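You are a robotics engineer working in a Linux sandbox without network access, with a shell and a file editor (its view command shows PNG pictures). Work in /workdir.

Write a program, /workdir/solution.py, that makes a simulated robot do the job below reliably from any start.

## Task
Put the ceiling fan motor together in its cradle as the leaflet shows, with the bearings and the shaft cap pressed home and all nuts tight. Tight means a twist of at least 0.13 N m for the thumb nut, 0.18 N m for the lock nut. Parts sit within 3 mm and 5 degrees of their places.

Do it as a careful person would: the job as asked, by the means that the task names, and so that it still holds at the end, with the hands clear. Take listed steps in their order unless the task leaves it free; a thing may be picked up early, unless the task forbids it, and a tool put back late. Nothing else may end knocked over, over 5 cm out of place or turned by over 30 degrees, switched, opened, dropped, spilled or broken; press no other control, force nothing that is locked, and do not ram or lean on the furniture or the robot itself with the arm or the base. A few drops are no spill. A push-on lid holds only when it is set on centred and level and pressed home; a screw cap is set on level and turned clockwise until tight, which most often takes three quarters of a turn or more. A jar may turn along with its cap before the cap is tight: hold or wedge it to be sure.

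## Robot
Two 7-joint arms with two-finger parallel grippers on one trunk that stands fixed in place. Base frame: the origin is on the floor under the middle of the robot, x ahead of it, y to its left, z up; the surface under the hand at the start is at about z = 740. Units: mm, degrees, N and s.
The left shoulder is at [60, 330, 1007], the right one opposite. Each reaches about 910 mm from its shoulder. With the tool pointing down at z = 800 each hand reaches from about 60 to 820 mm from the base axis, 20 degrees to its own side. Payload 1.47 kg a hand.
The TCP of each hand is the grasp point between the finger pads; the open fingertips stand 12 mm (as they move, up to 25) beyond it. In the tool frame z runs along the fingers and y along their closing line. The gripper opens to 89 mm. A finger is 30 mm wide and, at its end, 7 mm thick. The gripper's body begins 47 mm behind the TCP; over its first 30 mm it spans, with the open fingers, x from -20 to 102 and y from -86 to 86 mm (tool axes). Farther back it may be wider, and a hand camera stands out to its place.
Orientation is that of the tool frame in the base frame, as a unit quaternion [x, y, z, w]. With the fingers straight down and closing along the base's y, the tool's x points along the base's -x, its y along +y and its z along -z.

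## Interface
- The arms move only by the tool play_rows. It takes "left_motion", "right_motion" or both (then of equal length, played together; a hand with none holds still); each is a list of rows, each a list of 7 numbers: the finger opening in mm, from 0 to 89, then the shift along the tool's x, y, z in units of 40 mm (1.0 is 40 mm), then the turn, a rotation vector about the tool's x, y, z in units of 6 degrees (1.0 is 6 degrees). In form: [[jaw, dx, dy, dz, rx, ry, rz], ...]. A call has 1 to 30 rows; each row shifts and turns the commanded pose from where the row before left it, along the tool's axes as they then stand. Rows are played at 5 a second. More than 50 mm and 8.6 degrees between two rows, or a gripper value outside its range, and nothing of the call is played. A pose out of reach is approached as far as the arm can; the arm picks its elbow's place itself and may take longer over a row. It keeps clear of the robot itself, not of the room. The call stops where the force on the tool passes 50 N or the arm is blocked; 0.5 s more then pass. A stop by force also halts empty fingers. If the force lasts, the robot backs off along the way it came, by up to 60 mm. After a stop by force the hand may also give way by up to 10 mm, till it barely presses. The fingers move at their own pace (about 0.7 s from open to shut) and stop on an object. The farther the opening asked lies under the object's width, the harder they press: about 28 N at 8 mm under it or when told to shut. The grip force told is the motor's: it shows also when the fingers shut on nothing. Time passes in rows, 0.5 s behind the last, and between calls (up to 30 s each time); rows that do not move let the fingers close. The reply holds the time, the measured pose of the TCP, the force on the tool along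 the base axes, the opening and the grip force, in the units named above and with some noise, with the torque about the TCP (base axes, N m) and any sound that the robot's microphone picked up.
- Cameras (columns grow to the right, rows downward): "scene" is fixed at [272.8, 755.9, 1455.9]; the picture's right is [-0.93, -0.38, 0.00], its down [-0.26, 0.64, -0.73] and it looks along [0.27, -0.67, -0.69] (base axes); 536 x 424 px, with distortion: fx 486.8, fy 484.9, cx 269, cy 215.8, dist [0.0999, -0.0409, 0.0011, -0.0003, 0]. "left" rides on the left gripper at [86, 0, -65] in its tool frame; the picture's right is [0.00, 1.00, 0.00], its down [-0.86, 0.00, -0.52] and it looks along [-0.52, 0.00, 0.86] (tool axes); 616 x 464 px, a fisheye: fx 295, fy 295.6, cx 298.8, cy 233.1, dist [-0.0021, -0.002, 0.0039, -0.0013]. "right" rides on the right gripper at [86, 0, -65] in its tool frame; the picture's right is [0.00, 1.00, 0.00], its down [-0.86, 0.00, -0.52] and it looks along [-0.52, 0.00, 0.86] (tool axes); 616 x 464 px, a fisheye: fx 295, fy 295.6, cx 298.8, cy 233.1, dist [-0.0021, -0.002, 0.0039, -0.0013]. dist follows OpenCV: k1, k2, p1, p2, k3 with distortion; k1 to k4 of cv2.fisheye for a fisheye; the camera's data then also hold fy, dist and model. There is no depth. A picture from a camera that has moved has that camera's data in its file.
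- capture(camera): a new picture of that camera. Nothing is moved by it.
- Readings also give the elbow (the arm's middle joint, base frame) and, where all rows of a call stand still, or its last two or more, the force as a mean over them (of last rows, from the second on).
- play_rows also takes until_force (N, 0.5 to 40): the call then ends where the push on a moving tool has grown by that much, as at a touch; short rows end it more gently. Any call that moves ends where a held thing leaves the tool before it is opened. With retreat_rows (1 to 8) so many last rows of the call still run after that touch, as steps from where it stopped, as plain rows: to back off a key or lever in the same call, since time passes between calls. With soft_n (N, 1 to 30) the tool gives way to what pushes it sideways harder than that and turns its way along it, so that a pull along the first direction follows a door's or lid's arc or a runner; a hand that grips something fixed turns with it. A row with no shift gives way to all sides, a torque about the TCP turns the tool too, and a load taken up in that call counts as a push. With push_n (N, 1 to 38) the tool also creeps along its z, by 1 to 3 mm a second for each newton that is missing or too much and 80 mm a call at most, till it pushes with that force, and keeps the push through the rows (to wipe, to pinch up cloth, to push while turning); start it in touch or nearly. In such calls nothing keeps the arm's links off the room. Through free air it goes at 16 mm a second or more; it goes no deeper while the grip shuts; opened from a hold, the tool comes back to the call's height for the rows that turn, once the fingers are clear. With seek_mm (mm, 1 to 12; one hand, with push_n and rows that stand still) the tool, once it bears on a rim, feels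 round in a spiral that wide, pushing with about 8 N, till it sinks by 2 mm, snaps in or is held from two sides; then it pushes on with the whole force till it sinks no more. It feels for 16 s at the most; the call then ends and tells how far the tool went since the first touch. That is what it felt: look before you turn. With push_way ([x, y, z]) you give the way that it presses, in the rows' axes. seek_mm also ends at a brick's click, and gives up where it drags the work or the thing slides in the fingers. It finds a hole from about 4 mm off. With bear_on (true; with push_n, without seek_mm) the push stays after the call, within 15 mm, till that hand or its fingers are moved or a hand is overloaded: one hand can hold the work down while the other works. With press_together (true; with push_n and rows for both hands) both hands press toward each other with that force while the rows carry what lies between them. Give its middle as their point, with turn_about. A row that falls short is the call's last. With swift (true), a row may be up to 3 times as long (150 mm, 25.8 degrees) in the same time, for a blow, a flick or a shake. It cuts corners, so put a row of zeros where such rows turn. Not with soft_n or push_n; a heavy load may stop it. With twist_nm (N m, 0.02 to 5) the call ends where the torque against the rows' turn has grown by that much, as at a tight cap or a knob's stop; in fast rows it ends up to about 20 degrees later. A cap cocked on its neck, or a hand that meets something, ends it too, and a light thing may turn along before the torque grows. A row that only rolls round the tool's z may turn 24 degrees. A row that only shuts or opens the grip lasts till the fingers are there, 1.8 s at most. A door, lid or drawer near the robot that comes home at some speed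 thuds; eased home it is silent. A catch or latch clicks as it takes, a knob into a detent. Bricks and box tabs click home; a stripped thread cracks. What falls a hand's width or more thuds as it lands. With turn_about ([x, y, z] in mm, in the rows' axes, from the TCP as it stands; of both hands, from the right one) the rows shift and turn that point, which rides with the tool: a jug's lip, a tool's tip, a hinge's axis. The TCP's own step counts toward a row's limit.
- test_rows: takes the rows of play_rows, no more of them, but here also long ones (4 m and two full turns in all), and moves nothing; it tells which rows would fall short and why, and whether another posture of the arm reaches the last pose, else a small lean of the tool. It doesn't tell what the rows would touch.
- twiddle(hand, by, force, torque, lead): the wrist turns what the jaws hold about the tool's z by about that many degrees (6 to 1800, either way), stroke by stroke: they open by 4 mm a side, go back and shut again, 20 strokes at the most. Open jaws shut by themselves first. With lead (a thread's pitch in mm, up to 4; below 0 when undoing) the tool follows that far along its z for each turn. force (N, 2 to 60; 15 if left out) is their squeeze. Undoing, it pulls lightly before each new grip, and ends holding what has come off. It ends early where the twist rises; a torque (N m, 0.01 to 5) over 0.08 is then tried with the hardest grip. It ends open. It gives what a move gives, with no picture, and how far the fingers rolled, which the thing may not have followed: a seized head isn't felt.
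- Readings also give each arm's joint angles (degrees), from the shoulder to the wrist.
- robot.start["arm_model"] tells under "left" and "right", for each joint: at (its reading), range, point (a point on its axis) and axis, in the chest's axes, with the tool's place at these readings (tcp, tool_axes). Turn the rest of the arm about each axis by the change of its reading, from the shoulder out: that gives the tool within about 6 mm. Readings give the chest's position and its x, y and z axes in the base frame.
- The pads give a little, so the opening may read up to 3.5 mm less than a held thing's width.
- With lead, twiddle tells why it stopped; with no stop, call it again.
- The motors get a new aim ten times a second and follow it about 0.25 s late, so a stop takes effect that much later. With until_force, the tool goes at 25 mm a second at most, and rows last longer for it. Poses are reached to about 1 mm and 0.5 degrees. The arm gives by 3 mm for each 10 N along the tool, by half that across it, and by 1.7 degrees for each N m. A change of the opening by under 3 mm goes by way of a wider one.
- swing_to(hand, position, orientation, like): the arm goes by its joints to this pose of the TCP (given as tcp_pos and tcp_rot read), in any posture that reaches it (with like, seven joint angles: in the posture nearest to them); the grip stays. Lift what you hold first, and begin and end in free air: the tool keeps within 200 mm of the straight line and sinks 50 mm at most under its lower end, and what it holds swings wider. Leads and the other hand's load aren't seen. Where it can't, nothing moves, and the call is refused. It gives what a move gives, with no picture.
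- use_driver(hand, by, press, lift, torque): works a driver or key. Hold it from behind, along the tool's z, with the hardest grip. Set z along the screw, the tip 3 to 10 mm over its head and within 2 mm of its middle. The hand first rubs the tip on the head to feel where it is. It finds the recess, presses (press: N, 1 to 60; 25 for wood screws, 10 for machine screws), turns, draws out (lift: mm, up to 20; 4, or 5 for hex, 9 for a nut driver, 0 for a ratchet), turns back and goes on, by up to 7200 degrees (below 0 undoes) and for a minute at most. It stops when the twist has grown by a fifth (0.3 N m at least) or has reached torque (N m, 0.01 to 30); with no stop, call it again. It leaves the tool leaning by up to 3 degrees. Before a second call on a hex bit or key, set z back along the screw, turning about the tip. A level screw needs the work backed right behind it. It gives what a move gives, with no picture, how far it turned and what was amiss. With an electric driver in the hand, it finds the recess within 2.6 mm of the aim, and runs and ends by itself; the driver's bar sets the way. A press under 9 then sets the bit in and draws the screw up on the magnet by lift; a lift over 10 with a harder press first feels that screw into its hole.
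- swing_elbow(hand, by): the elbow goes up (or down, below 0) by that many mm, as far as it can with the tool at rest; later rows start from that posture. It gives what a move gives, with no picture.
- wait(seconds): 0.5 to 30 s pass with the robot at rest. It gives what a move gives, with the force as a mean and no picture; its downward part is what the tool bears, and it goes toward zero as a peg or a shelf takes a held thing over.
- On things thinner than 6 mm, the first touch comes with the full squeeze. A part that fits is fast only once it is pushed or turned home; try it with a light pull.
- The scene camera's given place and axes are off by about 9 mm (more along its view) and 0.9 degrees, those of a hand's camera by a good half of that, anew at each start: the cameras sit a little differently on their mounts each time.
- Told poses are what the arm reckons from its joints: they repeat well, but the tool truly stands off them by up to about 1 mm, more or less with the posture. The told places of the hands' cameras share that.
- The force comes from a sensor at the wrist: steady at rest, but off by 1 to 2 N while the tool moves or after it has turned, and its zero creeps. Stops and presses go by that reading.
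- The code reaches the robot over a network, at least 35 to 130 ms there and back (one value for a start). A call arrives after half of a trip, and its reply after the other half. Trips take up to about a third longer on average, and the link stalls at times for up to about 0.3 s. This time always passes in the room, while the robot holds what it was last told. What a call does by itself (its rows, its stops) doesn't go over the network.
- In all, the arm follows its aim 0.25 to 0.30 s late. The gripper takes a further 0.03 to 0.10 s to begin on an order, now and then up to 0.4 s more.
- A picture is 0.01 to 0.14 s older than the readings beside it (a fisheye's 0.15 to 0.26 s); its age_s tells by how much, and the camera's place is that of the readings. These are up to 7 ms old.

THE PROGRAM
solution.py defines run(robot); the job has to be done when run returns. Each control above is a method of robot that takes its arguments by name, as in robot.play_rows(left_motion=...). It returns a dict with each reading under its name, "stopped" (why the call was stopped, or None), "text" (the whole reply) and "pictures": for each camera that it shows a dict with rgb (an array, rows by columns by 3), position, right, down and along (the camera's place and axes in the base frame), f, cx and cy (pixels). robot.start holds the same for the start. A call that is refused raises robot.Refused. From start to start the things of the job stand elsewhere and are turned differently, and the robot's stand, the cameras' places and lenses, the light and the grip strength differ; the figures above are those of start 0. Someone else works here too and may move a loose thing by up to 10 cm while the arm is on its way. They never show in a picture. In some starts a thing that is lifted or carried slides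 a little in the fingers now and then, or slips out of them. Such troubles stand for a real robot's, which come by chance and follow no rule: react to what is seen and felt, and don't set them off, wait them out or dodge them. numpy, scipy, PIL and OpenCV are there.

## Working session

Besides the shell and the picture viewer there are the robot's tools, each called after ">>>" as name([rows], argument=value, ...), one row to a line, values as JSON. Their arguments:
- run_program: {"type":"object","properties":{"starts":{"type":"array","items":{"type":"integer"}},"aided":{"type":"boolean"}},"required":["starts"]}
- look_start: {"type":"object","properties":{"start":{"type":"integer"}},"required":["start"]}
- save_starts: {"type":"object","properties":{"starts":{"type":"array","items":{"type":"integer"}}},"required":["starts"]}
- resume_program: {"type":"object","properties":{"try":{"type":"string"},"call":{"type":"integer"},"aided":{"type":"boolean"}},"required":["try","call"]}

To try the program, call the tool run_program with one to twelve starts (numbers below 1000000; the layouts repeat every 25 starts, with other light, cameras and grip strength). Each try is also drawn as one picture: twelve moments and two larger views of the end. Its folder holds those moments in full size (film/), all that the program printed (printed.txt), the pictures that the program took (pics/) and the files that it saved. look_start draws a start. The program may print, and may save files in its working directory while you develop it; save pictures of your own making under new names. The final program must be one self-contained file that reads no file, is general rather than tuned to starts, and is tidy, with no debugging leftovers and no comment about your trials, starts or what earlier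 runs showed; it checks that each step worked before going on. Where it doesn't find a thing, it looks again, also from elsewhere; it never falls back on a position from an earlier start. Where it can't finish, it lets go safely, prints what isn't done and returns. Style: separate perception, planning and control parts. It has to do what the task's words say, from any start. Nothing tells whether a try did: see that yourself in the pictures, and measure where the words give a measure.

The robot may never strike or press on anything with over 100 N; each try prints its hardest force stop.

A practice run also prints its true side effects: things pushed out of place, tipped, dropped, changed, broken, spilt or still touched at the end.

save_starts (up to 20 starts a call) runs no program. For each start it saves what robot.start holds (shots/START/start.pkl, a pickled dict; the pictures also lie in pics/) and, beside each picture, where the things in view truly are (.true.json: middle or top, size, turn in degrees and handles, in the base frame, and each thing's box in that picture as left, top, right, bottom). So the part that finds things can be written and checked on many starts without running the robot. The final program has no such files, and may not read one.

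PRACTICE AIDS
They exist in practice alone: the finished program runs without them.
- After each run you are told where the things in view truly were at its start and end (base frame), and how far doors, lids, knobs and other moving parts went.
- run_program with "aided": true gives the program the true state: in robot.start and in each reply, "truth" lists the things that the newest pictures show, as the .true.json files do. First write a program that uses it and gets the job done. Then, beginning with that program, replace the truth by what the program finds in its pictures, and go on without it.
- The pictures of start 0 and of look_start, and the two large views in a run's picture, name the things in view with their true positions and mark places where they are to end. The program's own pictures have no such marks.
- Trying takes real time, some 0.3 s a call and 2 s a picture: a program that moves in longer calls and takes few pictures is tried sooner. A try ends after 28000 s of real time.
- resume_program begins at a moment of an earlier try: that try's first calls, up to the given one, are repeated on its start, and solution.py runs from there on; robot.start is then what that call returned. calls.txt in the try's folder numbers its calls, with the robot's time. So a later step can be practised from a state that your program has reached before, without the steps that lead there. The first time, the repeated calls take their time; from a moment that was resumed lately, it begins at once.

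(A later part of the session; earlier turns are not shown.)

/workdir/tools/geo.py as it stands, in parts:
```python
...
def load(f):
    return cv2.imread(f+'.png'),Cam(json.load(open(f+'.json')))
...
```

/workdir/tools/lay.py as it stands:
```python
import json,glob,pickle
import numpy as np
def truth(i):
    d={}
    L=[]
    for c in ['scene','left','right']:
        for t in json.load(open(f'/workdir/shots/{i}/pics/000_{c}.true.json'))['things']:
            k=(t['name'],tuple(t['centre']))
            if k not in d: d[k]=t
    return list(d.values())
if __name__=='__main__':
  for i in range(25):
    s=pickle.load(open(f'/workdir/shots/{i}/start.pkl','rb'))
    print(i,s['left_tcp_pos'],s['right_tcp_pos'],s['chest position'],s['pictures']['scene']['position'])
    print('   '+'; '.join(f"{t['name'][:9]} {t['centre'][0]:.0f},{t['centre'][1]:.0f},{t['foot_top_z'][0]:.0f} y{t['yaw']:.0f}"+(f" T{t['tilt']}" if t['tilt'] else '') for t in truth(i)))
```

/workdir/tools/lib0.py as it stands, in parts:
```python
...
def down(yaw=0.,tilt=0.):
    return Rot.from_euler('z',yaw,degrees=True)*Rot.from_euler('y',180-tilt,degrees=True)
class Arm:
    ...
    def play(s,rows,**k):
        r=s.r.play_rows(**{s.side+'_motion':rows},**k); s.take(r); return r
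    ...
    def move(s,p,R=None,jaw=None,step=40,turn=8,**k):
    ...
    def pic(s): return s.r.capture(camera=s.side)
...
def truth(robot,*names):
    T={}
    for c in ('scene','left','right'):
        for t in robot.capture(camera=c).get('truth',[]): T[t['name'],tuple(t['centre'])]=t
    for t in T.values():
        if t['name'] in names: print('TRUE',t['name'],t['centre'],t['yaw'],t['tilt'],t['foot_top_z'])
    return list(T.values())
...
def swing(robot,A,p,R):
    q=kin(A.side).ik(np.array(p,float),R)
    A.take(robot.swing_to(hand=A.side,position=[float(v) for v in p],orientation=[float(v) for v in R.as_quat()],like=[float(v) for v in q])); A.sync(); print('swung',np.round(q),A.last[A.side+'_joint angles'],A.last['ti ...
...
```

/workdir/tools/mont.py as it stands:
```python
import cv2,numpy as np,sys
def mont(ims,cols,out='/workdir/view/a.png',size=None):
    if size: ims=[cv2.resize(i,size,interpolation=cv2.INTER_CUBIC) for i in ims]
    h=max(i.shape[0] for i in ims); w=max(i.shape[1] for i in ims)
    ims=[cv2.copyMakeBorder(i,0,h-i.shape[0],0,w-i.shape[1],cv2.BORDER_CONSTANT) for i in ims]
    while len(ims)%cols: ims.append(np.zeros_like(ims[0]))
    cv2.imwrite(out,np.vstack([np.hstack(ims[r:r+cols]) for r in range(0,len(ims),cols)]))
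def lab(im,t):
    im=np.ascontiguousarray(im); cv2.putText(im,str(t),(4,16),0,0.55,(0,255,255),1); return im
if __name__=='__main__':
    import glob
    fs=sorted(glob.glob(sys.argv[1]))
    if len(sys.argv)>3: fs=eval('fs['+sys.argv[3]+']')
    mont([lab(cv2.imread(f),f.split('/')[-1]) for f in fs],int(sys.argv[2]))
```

View /workdir/view/a.png

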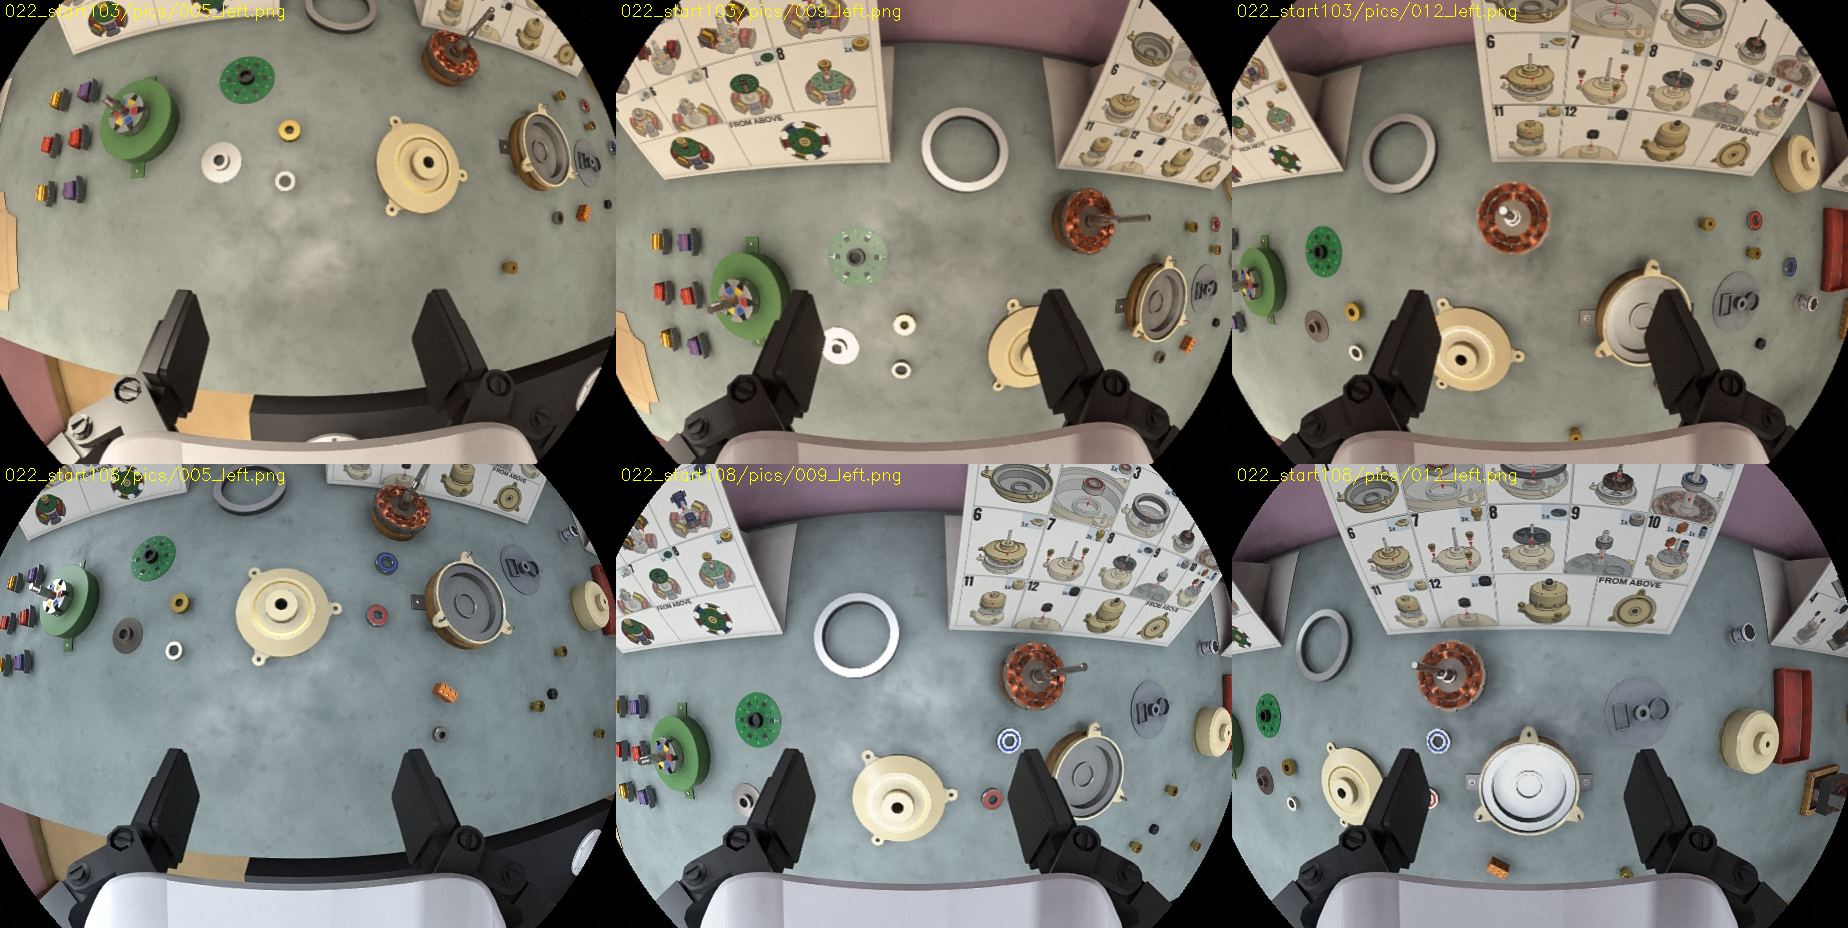

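```bash
cd /workdir; python3 - <<'EOF'
import sys; sys.path.insert(0,'tools')
from lay import truth
C={}
for i in range(25):
    T=truth(i); b=[t for t in T if t['name']=='bottom cover']; k=[t for t in T if t['name']=='rotor ring']
    print(i,b[0]['centre'][:2] if b else None,end='; ')
EOF
cat tools/lib0.py > solution.py; cat >> solution.py <<'EOF'
import time,json,sys
def run(robot):
    global MODEL
    sys.stdout=open('log.txt','w')
    MODEL=robot.start['arm_model']; t0=time.ctime()
    L=Arm(robot,'left'); R=Arm(robot,'right'); T={}; meta={}
    for t in robot.start['truth']: T[t['name'],tuple(t['centre'])]=t
    def shot(A):
        A.play([[A.jaw,0,0,0,0,0,0]])
        for t in A.pic()['truth']: T[t['name'],tuple(t['centre'])]=t
    swing(robot,L,[420,370,1030],down(180,-31)); swing(robot,R,[420,-370,1030],down(180,-31))
    for A,s in ((L,1),(R,-1)):
        shot(A)
        for x,y in ((690,370),(690,120),(420,120)):
            A.move([x,y*s,1030]); shot(A)
        C=np.array(([t for t in T.values() if t['name']=='bottom cover']+[{'centre':[600,45]}])[0]['centre'][:2])-[9.5,0]
        az=np.degrees(np.arctan2(C[1]-330*s,C[0]-60))+180
        for dy,lean,h in ((0,-31,940),(-90,-20,940),(0,0,940),(90,-20,940)):
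            Q=down(az+dy,lean); cam=Q.apply([86,0,-65]); d=Q.apply([-.52,0,.86]); p=np.array([*C,777])-d*(h+cam[2]-777)/-d[2]-cam
            A.move(p,Q); shot(A)
        A.move(A.p+[-60,60*s,40],down(az,-10)); A.move([350,400*s,1030],down(180,-31))
    json.dump(list(T.values()),open('truth.json','w')); print(t0,time.ctime(),R.last['time']); sys.stdout.flush()
EOF
```

```text
0 [591.0, 70.0]; 1 [591.0, 20.0]; 2 [591.0, -30.0]; 3 [591.0, -30.0]; 4 [591.0, -30.0]; 5 [591.0, -30.0]; 6 None; 7 [591.0, 70.0]; 8 [591.0, 120.0]; 9 [591.0, 20.0]; 10 [591.0, 70.0]; 11 [591.0, -30.0]; 12 [591.0, 70.0]; 13 [591.0, 70.0]; 14 [591.0, 120.0]; 15 [591.0, 70.0]; 16 [591.0, 70.0]; 17 [591.0, 120.0]; 18 [591.0, 120.0]; 19 [591.0, -30.0]; 20 [591.0, 70.0]; 21 [591.0, 70.0]; 22 [591.0, -30.0]; 23 [641.0, 70.0]; 24 [641.0, 20.0]; 
```

>>> run_program(starts=[112,113,114,115,116,117,118,119], aided=true)

```text
start 112: the program ran to its end; ended at 72 s after 52 calls; force stops 0; side effects: none; picture: runs/023_start112/film.png
truly, at the start (base frame, mm): rotor ring middle [707.0, 419.0, 748.0], turned 167.0 degrees; wound fan stator middle [700.0, 252.0, 825.0], turned -64.0 degrees; top cover middle [453.0, 308.0, 760.0], turned 43.0 degrees; capacitor carrier middle [498.0, -185.0, 748.0], turned 32.0 degrees; round capacitor middle [870.0, -124.0, 762.0], turned -78.0 degrees; terminal block middle [759.0, 59.0, 752.0], turned 31.0 degrees; canopy middle [358.0, -242.0, 774.0], turned 178.0 degrees; thumb nut middle [394.0, 45.0, 752.0], turned -99.0 degrees; thumb nut middle [613.0, -222.0, 752.0], turned -170.0 degrees; thumb nut middle [621.0, -326.0, 752.0], turned -20.0 degrees; red bearing middle [468.0, 130.0, 745.0], turned -104.0 degrees; blue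 bearing middle [781.0, -257.0, 745.0], turned -167.0 degrees; lock nut middle [443.0, 66.0, 747.0], turned 111.0 degrees; shaft cap middle [551.0, -322.0, 747.0], turned -139.0 degrees; bottom cover middle [591.0, 70.0, 771.0], turned -90.0 degrees; black knob nut middle [502.0, -520.0, 858.0], turned -90.0 degrees
truly, at the end (base frame, mm): rotor ring middle [707.0, 419.0, 748.0], turned 167.0 degrees; wound fan stator middle [700.0, 252.0, 825.0], turned -64.0 degrees; top cover middle [453.0, 308.0, 760.0], turned 43.0 degrees; capacitor carrier middle [498.0, -185.0, 748.0], turned 32.0 degrees; round capacitor middle [870.0, -124.0, 762.0], turned -78.0 degrees; terminal block middle [759.0, 59.0, 752.0], turned 31.0 degrees; canopy middle [358.0, -242.0, 774.0], turned 178.0 degrees; thumb nut middle [394.0, 45.0, 752.0], turned -99.0 degrees; thumb nut middle [613.0, -222.0, 752.0], turned -170.0 degrees; thumb nut middle [621.0, -326.0, 752.0], turned -20.0 degrees; red bearing middle [468.0, 130.0, 745.0], turned -104.0 degrees; blue bearing middle [781.0, -257.0, 745.0], turned -167.0 degrees; lock nut middle [443.0, 66.0, 747.0], turned 111.0 degrees; shaft cap middle [551.0, -322.0, 747.0], turned -139.0 degrees; black knob nut middle [502.0, -520.0, 858.0], turned -90.0 degrees; bearing bridge middle [502.0, -560.0, 837.0], turned -90.0 degrees

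start 113: the program ran to its end; ended at 69 s after 52 calls; force stops 0; side effects: none; picture: runs/023_start113/film.png
truly, at the start (base frame, mm): rotor ring middle [728.0, 416.0, 748.0], turned -120.0 degrees; wound fan stator middle [726.0, 166.0, 825.0], turned -97.0 degrees; top cover middle [391.0, 281.0, 760.0], turned 56.0 degrees; capacitor carrier middle [544.0, -100.0, 748.0], turned 60.0 degrees; round capacitor middle [702.0, 4.0, 762.0], turned -85.0 degrees; terminal block middle [703.0, -83.0, 752.0], turned -64.0 degrees; canopy middle [579.0, -274.0, 774.0], turned -71.0 degrees; thumb nut middle [442.0, 111.0, 752.0], turned -158.0 degrees; thumb nut middle [394.0, -85.0, 752.0], turned -107.0 degrees; thumb nut middle [700.0, -227.0, 752.0], turned 48.0 degrees; red bearing middle [647.0, 280.0, 745.0], turned 73.0 degrees; blue bearing middle [542.0, 190.0, 745.0], turned 114.0 degrees; lock nut middle [376.0, -280.0, 747.0], turned -25.0 degrees; shaft cap middle [452.0, -241.0, 747.0], turned 44.0 degrees; bottom cover middle [591.0, 70.0, 771.0], turned -90.0 degrees; black knob nut middle [502.0, -520.0, 858.0], turned -90.0 degrees
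truly, at the end (base frame, mm): rotor ring middle [728.0, 416.0, 748.0], turned -120.0 degrees; wound fan stator middle [726.0, 166.0, 825.0], turned -97.0 degrees; top cover middle [391.0, 281.0, 760.0], turned 56.0 degrees; capacitor carrier middle [544.0, -100.0, 748.0], turned 60.0 degrees; round capacitor middle [702.0, 4.0, 762.0], turned -85.0 degrees; terminal block middle [703.0, -83.0, 752.0], turned -64.0 degrees; canopy middle [579.0, -274.0, 774.0], turned -71.0 degrees; thumb nut middle [442.0, 111.0, 752.0], turned -158.0 degrees; thumb nut middle [394.0, -85.0, 752.0], turned -107.0 degrees; thumb nut middle [700.0, -227.0, 752.0], turned 48.0 degrees; red bearing middle [647.0, 280.0, 745.0], turned 73.0 degrees; blue bearing middle [542.0, 190.0, 745.0], turned 114.0 degrees; lock nut middle [376.0, -280.0, 747.0], turned -25.0 degrees; shaft cap middle [452.0, -241.0, 747.0], turned 44.0 degrees; black knob nut middle [502.0, -520.0, 858.0], turned -90.0 degrees; bearing bridge middle [502.0, -560.0, 837.0], turned -90.0 degrees

start 114: the program ran to its end; ended at 72 s after 52 calls; force stops 0; side effects: none; picture: runs/023_start114/film.png
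truly, at the start (base frame, mm): rotor ring middle [691.0, 470.0, 748.0], turned 155.0 degrees; wound fan stator middle [721.0, 217.0, 825.0], turned -90.0 degrees; top cover middle [373.0, 303.0, 760.0], turned 105.0 degrees; capacitor carrier middle [613.0, -65.0, 748.0], turned -146.0 degrees; round capacitor middle [722.0, 10.0, 762.0], turned 43.0 degrees; terminal block middle [401.0, -36.0, 752.0], turned 88.0 degrees; canopy middle [590.0, -207.0, 774.0], turned 176.0 degrees; thumb nut middle [457.0, -62.0, 752.0], turned 166.0 degrees; thumb nut middle [369.0, -241.0, 752.0], turned -13.0 degrees; thumb nut middle [585.0, 241.0, 752.0], turned 169.0 degrees; red bearing middle [640.0, 319.0, 745.0], turned -136.0 degrees; blue bearing middle [729.0, 103.0, 745.0], turned 55.0 degrees; lock nut middle [473.0, -188.0, 747.0], turned -10.0 degrees; shaft cap middle [483.0, 133.0, 747.0], turned -165.0 degrees; wooden stator ring middle [721.0, 217.0, 750.0], turned -90.0 degrees; bottom cover middle [591.0, 120.0, 771.0], turned -90.0 degrees
truly, at the end (base frame, mm): rotor ring middle [691.0, 470.0, 748.0], turned 155.0 degrees; wound fan stator middle [721.0, 217.0, 825.0], turned -90.0 degrees; top cover middle [373.0, 303.0, 760.0], turned 105.0 degrees; capacitor carrier middle [613.0, -65.0, 748.0], turned -146.0 degrees; round capacitor middle [722.0, 10.0, 762.0], turned 43.0 degrees; terminal block middle [401.0, -36.0, 752.0], turned 88.0 degrees; canopy middle [590.0, -207.0, 774.0], turned 176.0 degrees; thumb nut middle [457.0, -62.0, 752.0], turned 166.0 degrees; thumb nut middle [369.0, -241.0, 752.0], turned -13.0 degrees; thumb nut middle [585.0, 241.0, 752.0], turned 169.0 degrees; red bearing middle [640.0, 319.0, 745.0], turned -136.0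 degrees; blue bearing middle [729.0, 103.0, 745.0], turned 55.0 degrees; lock nut middle [473.0, -188.0, 747.0], turned -10.0 degrees; shaft cap middle [483.0, 133.0, 747.0], turned -165.0 degrees; black knob nut middle [502.0, -470.0, 858.0], turned -90.0 degrees; bearing bridge middle [502.0, -510.0, 837.0], turned -90.0 degrees

start 115: the program ran to its end; ended at 73 s after 52 calls; force stops 0; side effects: none; picture: runs/023_start115/film.png
truly, at the start (base frame, mm): rotor ring middle [738.0, 394.0, 748.0], turned 0.0 degrees; wound fan stator middle [716.0, 233.0, 825.0], turned -95.0 degrees; top cover middle [511.0, 278.0, 760.0], turned 66.0 degrees; capacitor carrier middle [690.0, -74.0, 748.0], turned 177.0 degrees; round capacitor middle [710.0, -225.0, 762.0], turned 164.0 degrees; terminal block middle [439.0, -107.0, 752.0], turned -89.0 degrees; canopy middle [447.0, -309.0, 774.0], turned 171.0 degrees; thumb nut middle [321.0, -137.0, 752.0], turned 0.0 degrees; thumb nut middle [546.0, -37.0, 752.0], turned 49.0 degrees; thumb nut middle [669.0, -267.0, 752.0], turned 90.0 degrees; red bearing middle [525.0, -92.0, 745.0], turned -6.0 degrees; blue bearing middle [582.0, -178.0, 745.0], turned -172.0 degrees; lock nut middle [838.0, -202.0, 747.0], turned -165.0 degrees; shaft cap middle [492.0, -160.0, 747.0], turned -100.0 degrees; black knob nut middle [502.0, -520.0, 858.0], turned -90.0 degrees; scrap tray middle [667.0, -415.0, 755.0], turned -90.0 degrees
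truly, at the end (base frame, mm): rotor ring middle [738.0, 394.0, 748.0], turned 0.0 degrees; wound fan stator middle [716.0, 233.0, 825.0], turned -95.0 degrees; top cover middle [511.0, 278.0, 760.0], turned 66.0 degrees; capacitor carrier middle [690.0, -74.0, 748.0], turned 177.0 degrees; round capacitor middle [710.0, -225.0, 762.0], turned 164.0 degrees; terminal block middle [439.0, -107.0, 752.0], turned -89.0 degrees; canopy middle [447.0, -309.0, 774.0], turned 171.0 degrees; thumb nut middle [321.0, -137.0, 752.0], turned 0.0 degrees; thumb nut middle [546.0, -37.0, 752.0], turned 49.0 degrees; thumb nut middle [669.0, -267.0, 752.0], turned 90.0 degrees; red bearing middle [525.0, -92.0, 745.0], turned -6.0 degrees; blue bearing middle [582.0, -178.0, 745.0], turned -172.0 degrees; lock nut middle [838.0, -202.0, 747.0], turned -165.0 degrees; shaft cap middle [492.0, -160.0, 747.0], turned -100.0 degrees; black knob nut middle [502.0, -520.0, 858.0], turned -90.0 degrees; bearing bridge middle [502.0, -560.0, 837.0], turned -90.0 degrees

start 116: the program ran to its end; ended at 73 s after 52 calls; force stops 0; side effects: none; picture: runs/023_start116/film.png
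truly, at the start (base frame, mm): rotor ring middle [661.0, 380.0, 748.0], turned 20.0 degrees; wound fan stator middle [654.0, 210.0, 825.0], turned -75.0 degrees; top cover middle [468.0, 339.0, 760.0], turned -19.0 degrees; capacitor carrier middle [399.0, 46.0, 748.0], turned 9.0 degrees; round capacitor middle [868.0, -152.0, 762.0], turned -31.0 degrees; terminal block middle [669.0, -58.0, 752.0], turned 145.0 degrees; canopy middle [536.0, -185.0, 774.0], turned 122.0 degrees; thumb nut middle [473.0, 170.0, 752.0], turned -137.0 degrees; thumb nut middle [737.0, -144.0, 752.0], turned 5.0 degrees; thumb nut middle [463.0, -346.0, 752.0], turned -162.0 degrees; red bearing middle [391.0, 167.0, 745.0], turned 159.0 degrees; blue bearing middle [739.0, 41.0, 745.0], turned 94.0 degrees; lock nut middle [667.0, -157.0, 747.0], turned -15.0 degrees; shaft cap middle [422.0, -175.0, 747.0], turned 161.0 degrees; bottom cover middle [591.0, 70.0, 771.0], turned -90.0 degrees; black knob nut middle [502.0, -520.0, 858.0], turned -90.0 degrees
truly, at the end (base frame, mm): rotor ring middle [661.0, 380.0, 748.0], turned 20.0 degrees; wound fan stator middle [654.0, 210.0, 825.0], turned -75.0 degrees; top cover middle [468.0, 339.0, 760.0], turned -19.0 degrees; capacitor carrier middle [399.0, 46.0, 748.0], turned 9.0 degrees; round capacitor middle [868.0, -152.0, 762.0], turned -31.0 degrees; terminal block middle [669.0, -58.0, 752.0], turned 145.0 degrees; canopy middle [536.0, -185.0, 774.0], turned 122.0 degrees; thumb nut middle [473.0, 170.0, 752.0], turned -137.0 degrees; thumb nut middle [737.0, -144.0, 752.0], turned 5.0 degrees; thumb nut middle [463.0, -346.0, 752.0], turned -162.0 degrees; red bearing middle [391.0, 167.0, 745.0], turned 159.0 degrees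; blue bearing middle [739.0, 41.0, 745.0], turned 94.0 degrees; lock nut middle [667.0, -157.0, 747.0], turned -15.0 degrees; shaft cap middle [422.0, -175.0, 747.0], turned 161.0 degrees; black knob nut middle [502.0, -520.0, 858.0], turned -90.0 degrees; bearing bridge middle [502.0, -560.0, 837.0], turned -90.0 degrees

start 117: the program ran to its end; ended at 72 s after 52 calls; force stops 0; side effects: none; picture: runs/023_start117/film.png
truly, at the start (base frame, mm): rotor ring middle [643.0, 404.0, 748.0], turned 8.0 degrees; wound fan stator middle [733.0, 136.0, 815.0], turned 0.0 degrees; top cover middle [423.0, 342.0, 760.0], turned -88.0 degrees; capacitor carrier middle [594.0, -49.0, 748.0], turned -36.0 degrees; round capacitor middle [403.0, 90.0, 762.0], turned 149.0 degrees; terminal block middle [338.0, -48.0, 752.0], turned 28.0 degrees; canopy middle [652.0, -223.0, 774.0], turned -107.0 degrees; thumb nut middle [471.0, 44.0, 752.0], turned 38.0 degrees; thumb nut middle [489.0, -175.0, 752.0], turned -128.0 degrees; thumb nut middle [379.0, 23.0, 752.0], turned -11.0 degrees; red bearing middle [704.0, -25.0, 745.0], turned -157.0 degrees; blue bearing middle [472.0, 129.0, 745.0], turned 102.0 degrees; lock nut middle [466.0, -52.0, 747.0], turned 19.0 degrees; shaft cap middle [742.0, 41.0, 747.0], turned -139.0 degrees; bottom cover middle [591.0, 120.0, 771.0], turned -90.0 degrees
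truly, at the end (base frame, mm): rotor ring middle [643.0, 404.0, 748.0], turned 8.0 degrees; wound fan stator middle [733.0, 136.0, 815.0], turned 0.0 degrees; top cover middle [423.0, 342.0, 760.0], turned -88.0 degrees; capacitor carrier middle [594.0, -49.0, 748.0], turned -36.0 degrees; round capacitor middle [403.0, 90.0, 762.0], turned 149.0 degrees; terminal block middle [338.0, -48.0, 752.0], turned 28.0 degrees; canopy middle [652.0, -223.0, 774.0], turned -107.0 degrees; thumb nut middle [471.0, 44.0, 752.0], turned 38.0 degrees; thumb nut middle [489.0, -175.0, 752.0], turned -128.0 degrees; thumb nut middle [379.0, 23.0, 752.0], turned -11.0 degrees; red bearing middle [704.0, -25.0, 745.0], turned -157.0 degrees; blue bearing middle [472.0, 129.0, 745.0], turned 102.0 degrees; lock nut middle [466.0, -52.0, 747.0], turned 19.0 degrees; shaft cap middle [742.0, 41.0, 747.0], turned -139.0 degrees; black knob nut middle [502.0, -470.0, 858.0], turned -90.0 degrees; bearing bridge middle [502.0, -510.0, 837.0], turned -90.0 degrees

start 118: the program ran to its end; ended at 72 s after 52 calls; force stops 0; side effects: none; picture: runs/023_start118/film.png
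truly, at the start (base frame, mm): rotor ring middle [712.0, 440.0, 748.0], turned -76.0 degrees; wound fan stator middle [688.0, 277.0, 825.0], turned -90.0 degrees; top cover middle [449.0, 329.0, 760.0], turned 109.0 degrees; capacitor carrier middle [373.0, -75.0, 748.0], turned -6.0 degrees; round capacitor middle [608.0, -34.0, 762.0], turned -143.0 degrees; terminal block middle [725.0, -75.0, 752.0], turned -91.0 degrees; canopy middle [684.0, -162.0, 774.0], turned -91.0 degrees; thumb nut middle [476.0, 173.0, 752.0], turned -33.0 degrees; thumb nut middle [507.0, 5.0, 752.0], turned 18.0 degrees; thumb nut middle [481.0, 85.0, 752.0], turned 103.0 degrees; red bearing middle [455.0, 38.0, 745.0], turned 1.0 degrees; blue bearing middle [750.0, 36.0, 745.0], turned 18.0 degrees; lock nut middle [534.0, -106.0, 747.0], turned -116.0 degrees; shaft cap middle [699.0, 183.0, 747.0], turned -78.0 degrees; bottom cover middle [591.0, 120.0, 771.0], turned -90.0 degrees; wooden stator ring middle [688.0, 277.0, 750.0], turned -90.0 degrees
truly, at the end (base frame, mm): rotor ring middle [712.0, 440.0, 748.0], turned -76.0 degrees; wound fan stator middle [688.0, 277.0, 825.0], turned -90.0 degrees; top cover middle [449.0, 329.0, 760.0], turned 109.0 degrees; capacitor carrier middle [373.0, -75.0, 748.0], turned -6.0 degrees; round capacitor middle [608.0, -34.0, 762.0], turned -143.0 degrees; terminal block middle [725.0, -75.0, 752.0], turned -91.0 degrees; canopy middle [684.0, -162.0, 774.0], turned -91.0 degrees; thumb nut middle [476.0, 173.0, 752.0], turned -33.0 degrees; thumb nut middle [507.0, 5.0, 752.0], turned 18.0 degrees; thumb nut middle [481.0, 85.0, 752.0], turned 103.0 degrees; red bearing middle [455.0, 38.0, 745.0], turned 1.0 degrees;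 blue bearing middle [750.0, 36.0, 745.0], turned 18.0 degrees; lock nut middle [534.0, -106.0, 747.0], turned -116.0 degrees; shaft cap middle [699.0, 183.0, 747.0], turned -78.0 degrees; black knob nut middle [502.0, -470.0, 858.0], turned -90.0 degrees; bearing bridge middle [502.0, -510.0, 837.0], turned -90.0 degrees

start 119: the program ran to its end; ended at 69 s after 52 calls; force stops 0; side effects: none; picture: runs/023_start119/film.png
truly, at the start (base frame, mm): rotor ring middle [669.0, 277.0, 748.0], turned -89.0 degrees; wound fan stator middle [717.0, 95.0, 825.0], turned -90.0 degrees; top cover middle [471.0, 149.0, 760.0], turned -106.0 degrees; capacitor carrier middle [383.0, -323.0, 748.0], turned -152.0 degrees; round capacitor middle [723.0, -275.0, 762.0], turned 59.0 degrees; terminal block middle [438.0, -34.0, 752.0], turned -173.0 degrees; canopy middle [533.0, -336.0, 774.0], turned 102.0 degrees; thumb nut middle [624.0, -253.0, 752.0], turned 6.0 degrees; thumb nut middle [717.0, -43.0, 752.0], turned 66.0 degrees; thumb nut middle [613.0, -186.0, 752.0], turned 23.0 degrees; red bearing middle [614.0, 157.0, 745.0], turned 37.0 degrees; blue bearing middle [738.0, -186.0, 745.0], turned 31.0 degrees; lock nut middle [816.0, -285.0, 747.0], turned 63.0 degrees; shaft cap middle [383.0, -183.0, 747.0], turned 81.0 degrees; black knob nut middle [502.0, -620.0, 858.0], turned -90.0 degrees; bottom cover middle [591.0, -30.0, 771.0], turned -90.0 degrees
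truly, at the end (base frame, mm): rotor ring middle [669.0, 277.0, 748.0], turned -89.0 degrees; wound fan stator middle [717.0, 95.0, 825.0], turned -90.0 degrees; top cover middle [471.0, 149.0, 760.0], turned -106.0 degrees; capacitor carrier middle [383.0, -323.0, 748.0], turned -152.0 degrees; round capacitor middle [723.0, -275.0, 762.0], turned 59.0 degrees; terminal block middle [438.0, -34.0, 752.0], turned -173.0 degrees; canopy middle [533.0, -336.0, 774.0], turned 102.0 degrees; thumb nut middle [624.0, -253.0, 752.0], turned 6.0 degrees; thumb nut middle [717.0, -43.0, 752.0], turned 66.0 degrees; thumb nut middle [613.0, -186.0, 752.0], turned 23.0 degrees; red bearing middle [614.0, 157.0, 745.0], turned 37.0 degrees; blue bearing middle [738.0, -186.0, 745.0], turned 31.0 degrees; lock nut middle [816.0, -285.0, 747.0], turned 63.0 degrees; shaft cap middle [383.0, -183.0, 747.0], turned 81.0 degrees; black knob nut middle [502.0, -620.0, 858.0], turned -90.0 degrees; nylon spacer middle [507.0, 405.0, 746.0], turned -90.0 degrees
```

```bash
cd /workdir; for d in runs/023*; do echo $d $(tail -1 $d/log.txt) $(grep -c SHORT $d/log.txt); done; grep -h SHORT runs/023*/log.txt | cut -c1-300 | head
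```

```text
runs/023_start112 Wed Dec 23 07:05:56 2026 Wed Dec 23 07:08:04 2026 71.5 1
runs/023_start113 Wed Dec 23 07:05:54 2026 Wed Dec 23 07:07:56 2026 69.2 1
runs/023_start114 Wed Dec 23 07:06:35 2026 Wed Dec 23 07:08:32 2026 72.1 1
runs/023_start115 Wed Dec 23 07:05:58 2026 Wed Dec 23 07:08:03 2026 73.4 1
runs/023_start116 Wed Dec 23 07:06:36 2026 Wed Dec 23 07:08:37 2026 73.1 1
runs/023_start117 Wed Dec 23 07:05:56 2026 Wed Dec 23 07:08:03 2026 71.9 1
runs/023_start118 Wed Dec 23 07:06:38 2026 Wed Dec 23 07:08:39 2026 72.3 1
runs/023_start119 Wed Dec 23 07:06:30 2026 Wed Dec 23 07:08:27 2026 68.7 0
   SHORT | p [618.6  98.9 939.7] F [-0.9  3.2  1.9] M [-0.5, -0.11, 0.01] open 88.8 0.1 | right hand out of reach, approached as far as the arm can: row 12 (row 12: the arm is stretched; short by 5.0 mm and 7.0 degrees) / right joints allow a turn about the tool's z of: [170.0, -190.0]
   SHORT | p [619.   99.1 937. ] F [1.2 0.2 1.4] M [-0.06, 0.16, 0.05] open 88.8 0.0 | right hand out of reach, approached as far as the arm can: row 12 (row 12: the arm is stretched; short by 5.0 mm and 7.0 degrees) / right joints allow a turn about the tool's z of: [170.0, -190.0]
   SHORT | p [600.2 143.8 940.9] F [-0.4  0.5 -0.1] M [-0.07, -0.06, -0.03] open 88.8 0.1 | right hand out of reach, approached as far as the arm can: row 8 (row 8: the arm is stretched; short by 5.0 mm and 6.0 degrees) / right joints allow a turn about the tool's z of: [140.0, -220.0]
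   SHORT | p [618.5 100.3 940. ] F [-0.2 -0.2  0.3] M [0.04, -0.02, -0.01] open 88.9 0.0 | right hand out of reach, approached as far as the arm can: row 12 (row 12: the arm is stretched; short by 5.0 mm and 6.0 degrees) / right joints allow a turn about the tool's z of: [170.0, -180.0]
   SHORT | p [617.4 100.3 937.2] F [ 1.3 -1.1  1.1] M [0.18, 0.2, 0.0] open 88.9 0.0 | right hand out of reach, approached as far as the arm can: row 12 (row 12: the arm is stretched; short by 5.0 mm and 6.0 degrees) / right joints allow a turn about the tool's z of: [170.0, -180.0]
   SHORT | p [603.1 140.3 938. ] F [ 0.1 -0.4 -0.3] M [0.06, 0.01, 0.01] open 88.9 0.1 | right hand out of reach, approached as far as the arm can: row 8 (row 8: the arm is stretched; short by 6.0 mm and 8.0 degrees) / right joints allow a turn about the tool's z of: [140.0, -220.0]
   SHORT | p [602.4 141.1 938.7] F [-0.5 -0.1  0.1] M [0.02, -0.08, 0.0] open 89.0 0.0 | right hand out of reach, approached as far as the arm can: row 8 (row 8: the arm is stretched; short by 5.0 mm and 7.0 degrees) / right joints allow a turn about the tool's z of: [140.0, -220.0]
```

```bash
cd /workdir; ls runs/023_start112/pics/*.png | tr '\n' ' ' | sed 's/runs.023_start112.pics.//g'; python3 - <<'EOF'
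import sys; sys.path.insert(0,'tools')
from mont import *
import glob,json
fs=[]
for s in (112,116,115): fs+=sorted(glob.glob(f'runs/023_start{s}/pics/*_right.png'))[2:4]
mont([lab(cv2.imread(f),f[5:]) for f in fs],2)
for s in range(112,120):
    print(s,[(t['name'],t['centre'],t['size'],t['yaw']) for t in json.load(open(f'runs/023_start{s}/truth.json')) if t['name'] in('leaflet','scrap tray')])
EOF
```

```text
000_left.png 000_right.png 000_scene.png 005_left.png 008_left.png 012_left.png 015_left.png 019_left.png 023_left.png 026_left.png 030_left.png 035_right.png 038_right.png 042_right.png 045_right.png 049_right.png 052_right.png 056_right.png 059_right.png 112 [('scrap tray', [667.0, -415.0, 755.0], [95.0, 170.0, 30.0], -90.0)]
113 [('scrap tray', [667.0, -415.0, 755.0], [95.0, 170.0, 30.0], -90.0), ('leaflet', [901.0, 54.0, 873.0], [420.0, 193.0, 265.0], -90.0)]
114 [('scrap tray', [667.0, -365.0, 755.0], [95.0, 170.0, 30.0], -90.0)]
115 [('scrap tray', [667.0, -415.0, 755.0], [95.0, 170.0, 30.0], -90.0), ('leaflet', [891.0, 70.0, 873.0], [420.0, 193.0, 265.0], -90.0)]
116 [('leaflet', [883.0, 126.0, 873.0], [420.0, 193.0, 265.0], -89.0), ('scrap tray', [667.0, -415.0, 755.0], [95.0, 170.0, 30.0], -90.0)]
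117 [('scrap tray', [667.0, -365.0, 755.0], [95.0, 170.0, 30.0], -90.0), ('leaflet', [891.0, 120.0, 873.0], [420.0, 193.0, 265.0], -90.0)]
118 [('scrap tray', [667.0, -365.0, 755.0], [95.0, 170.0, 30.0], -90.0), ('leaflet', [891.0, 120.0, 873.0], [420.0, 193.0, 265.0], -90.0)]
119 [('scrap tray', [667.0, -515.0, 755.0], [95.0, 170.0, 30.0], -90.0), ('leaflet', [891.0, -30.0, 873.0], [420.0, 193.0, 265.0], -90.0)]
```

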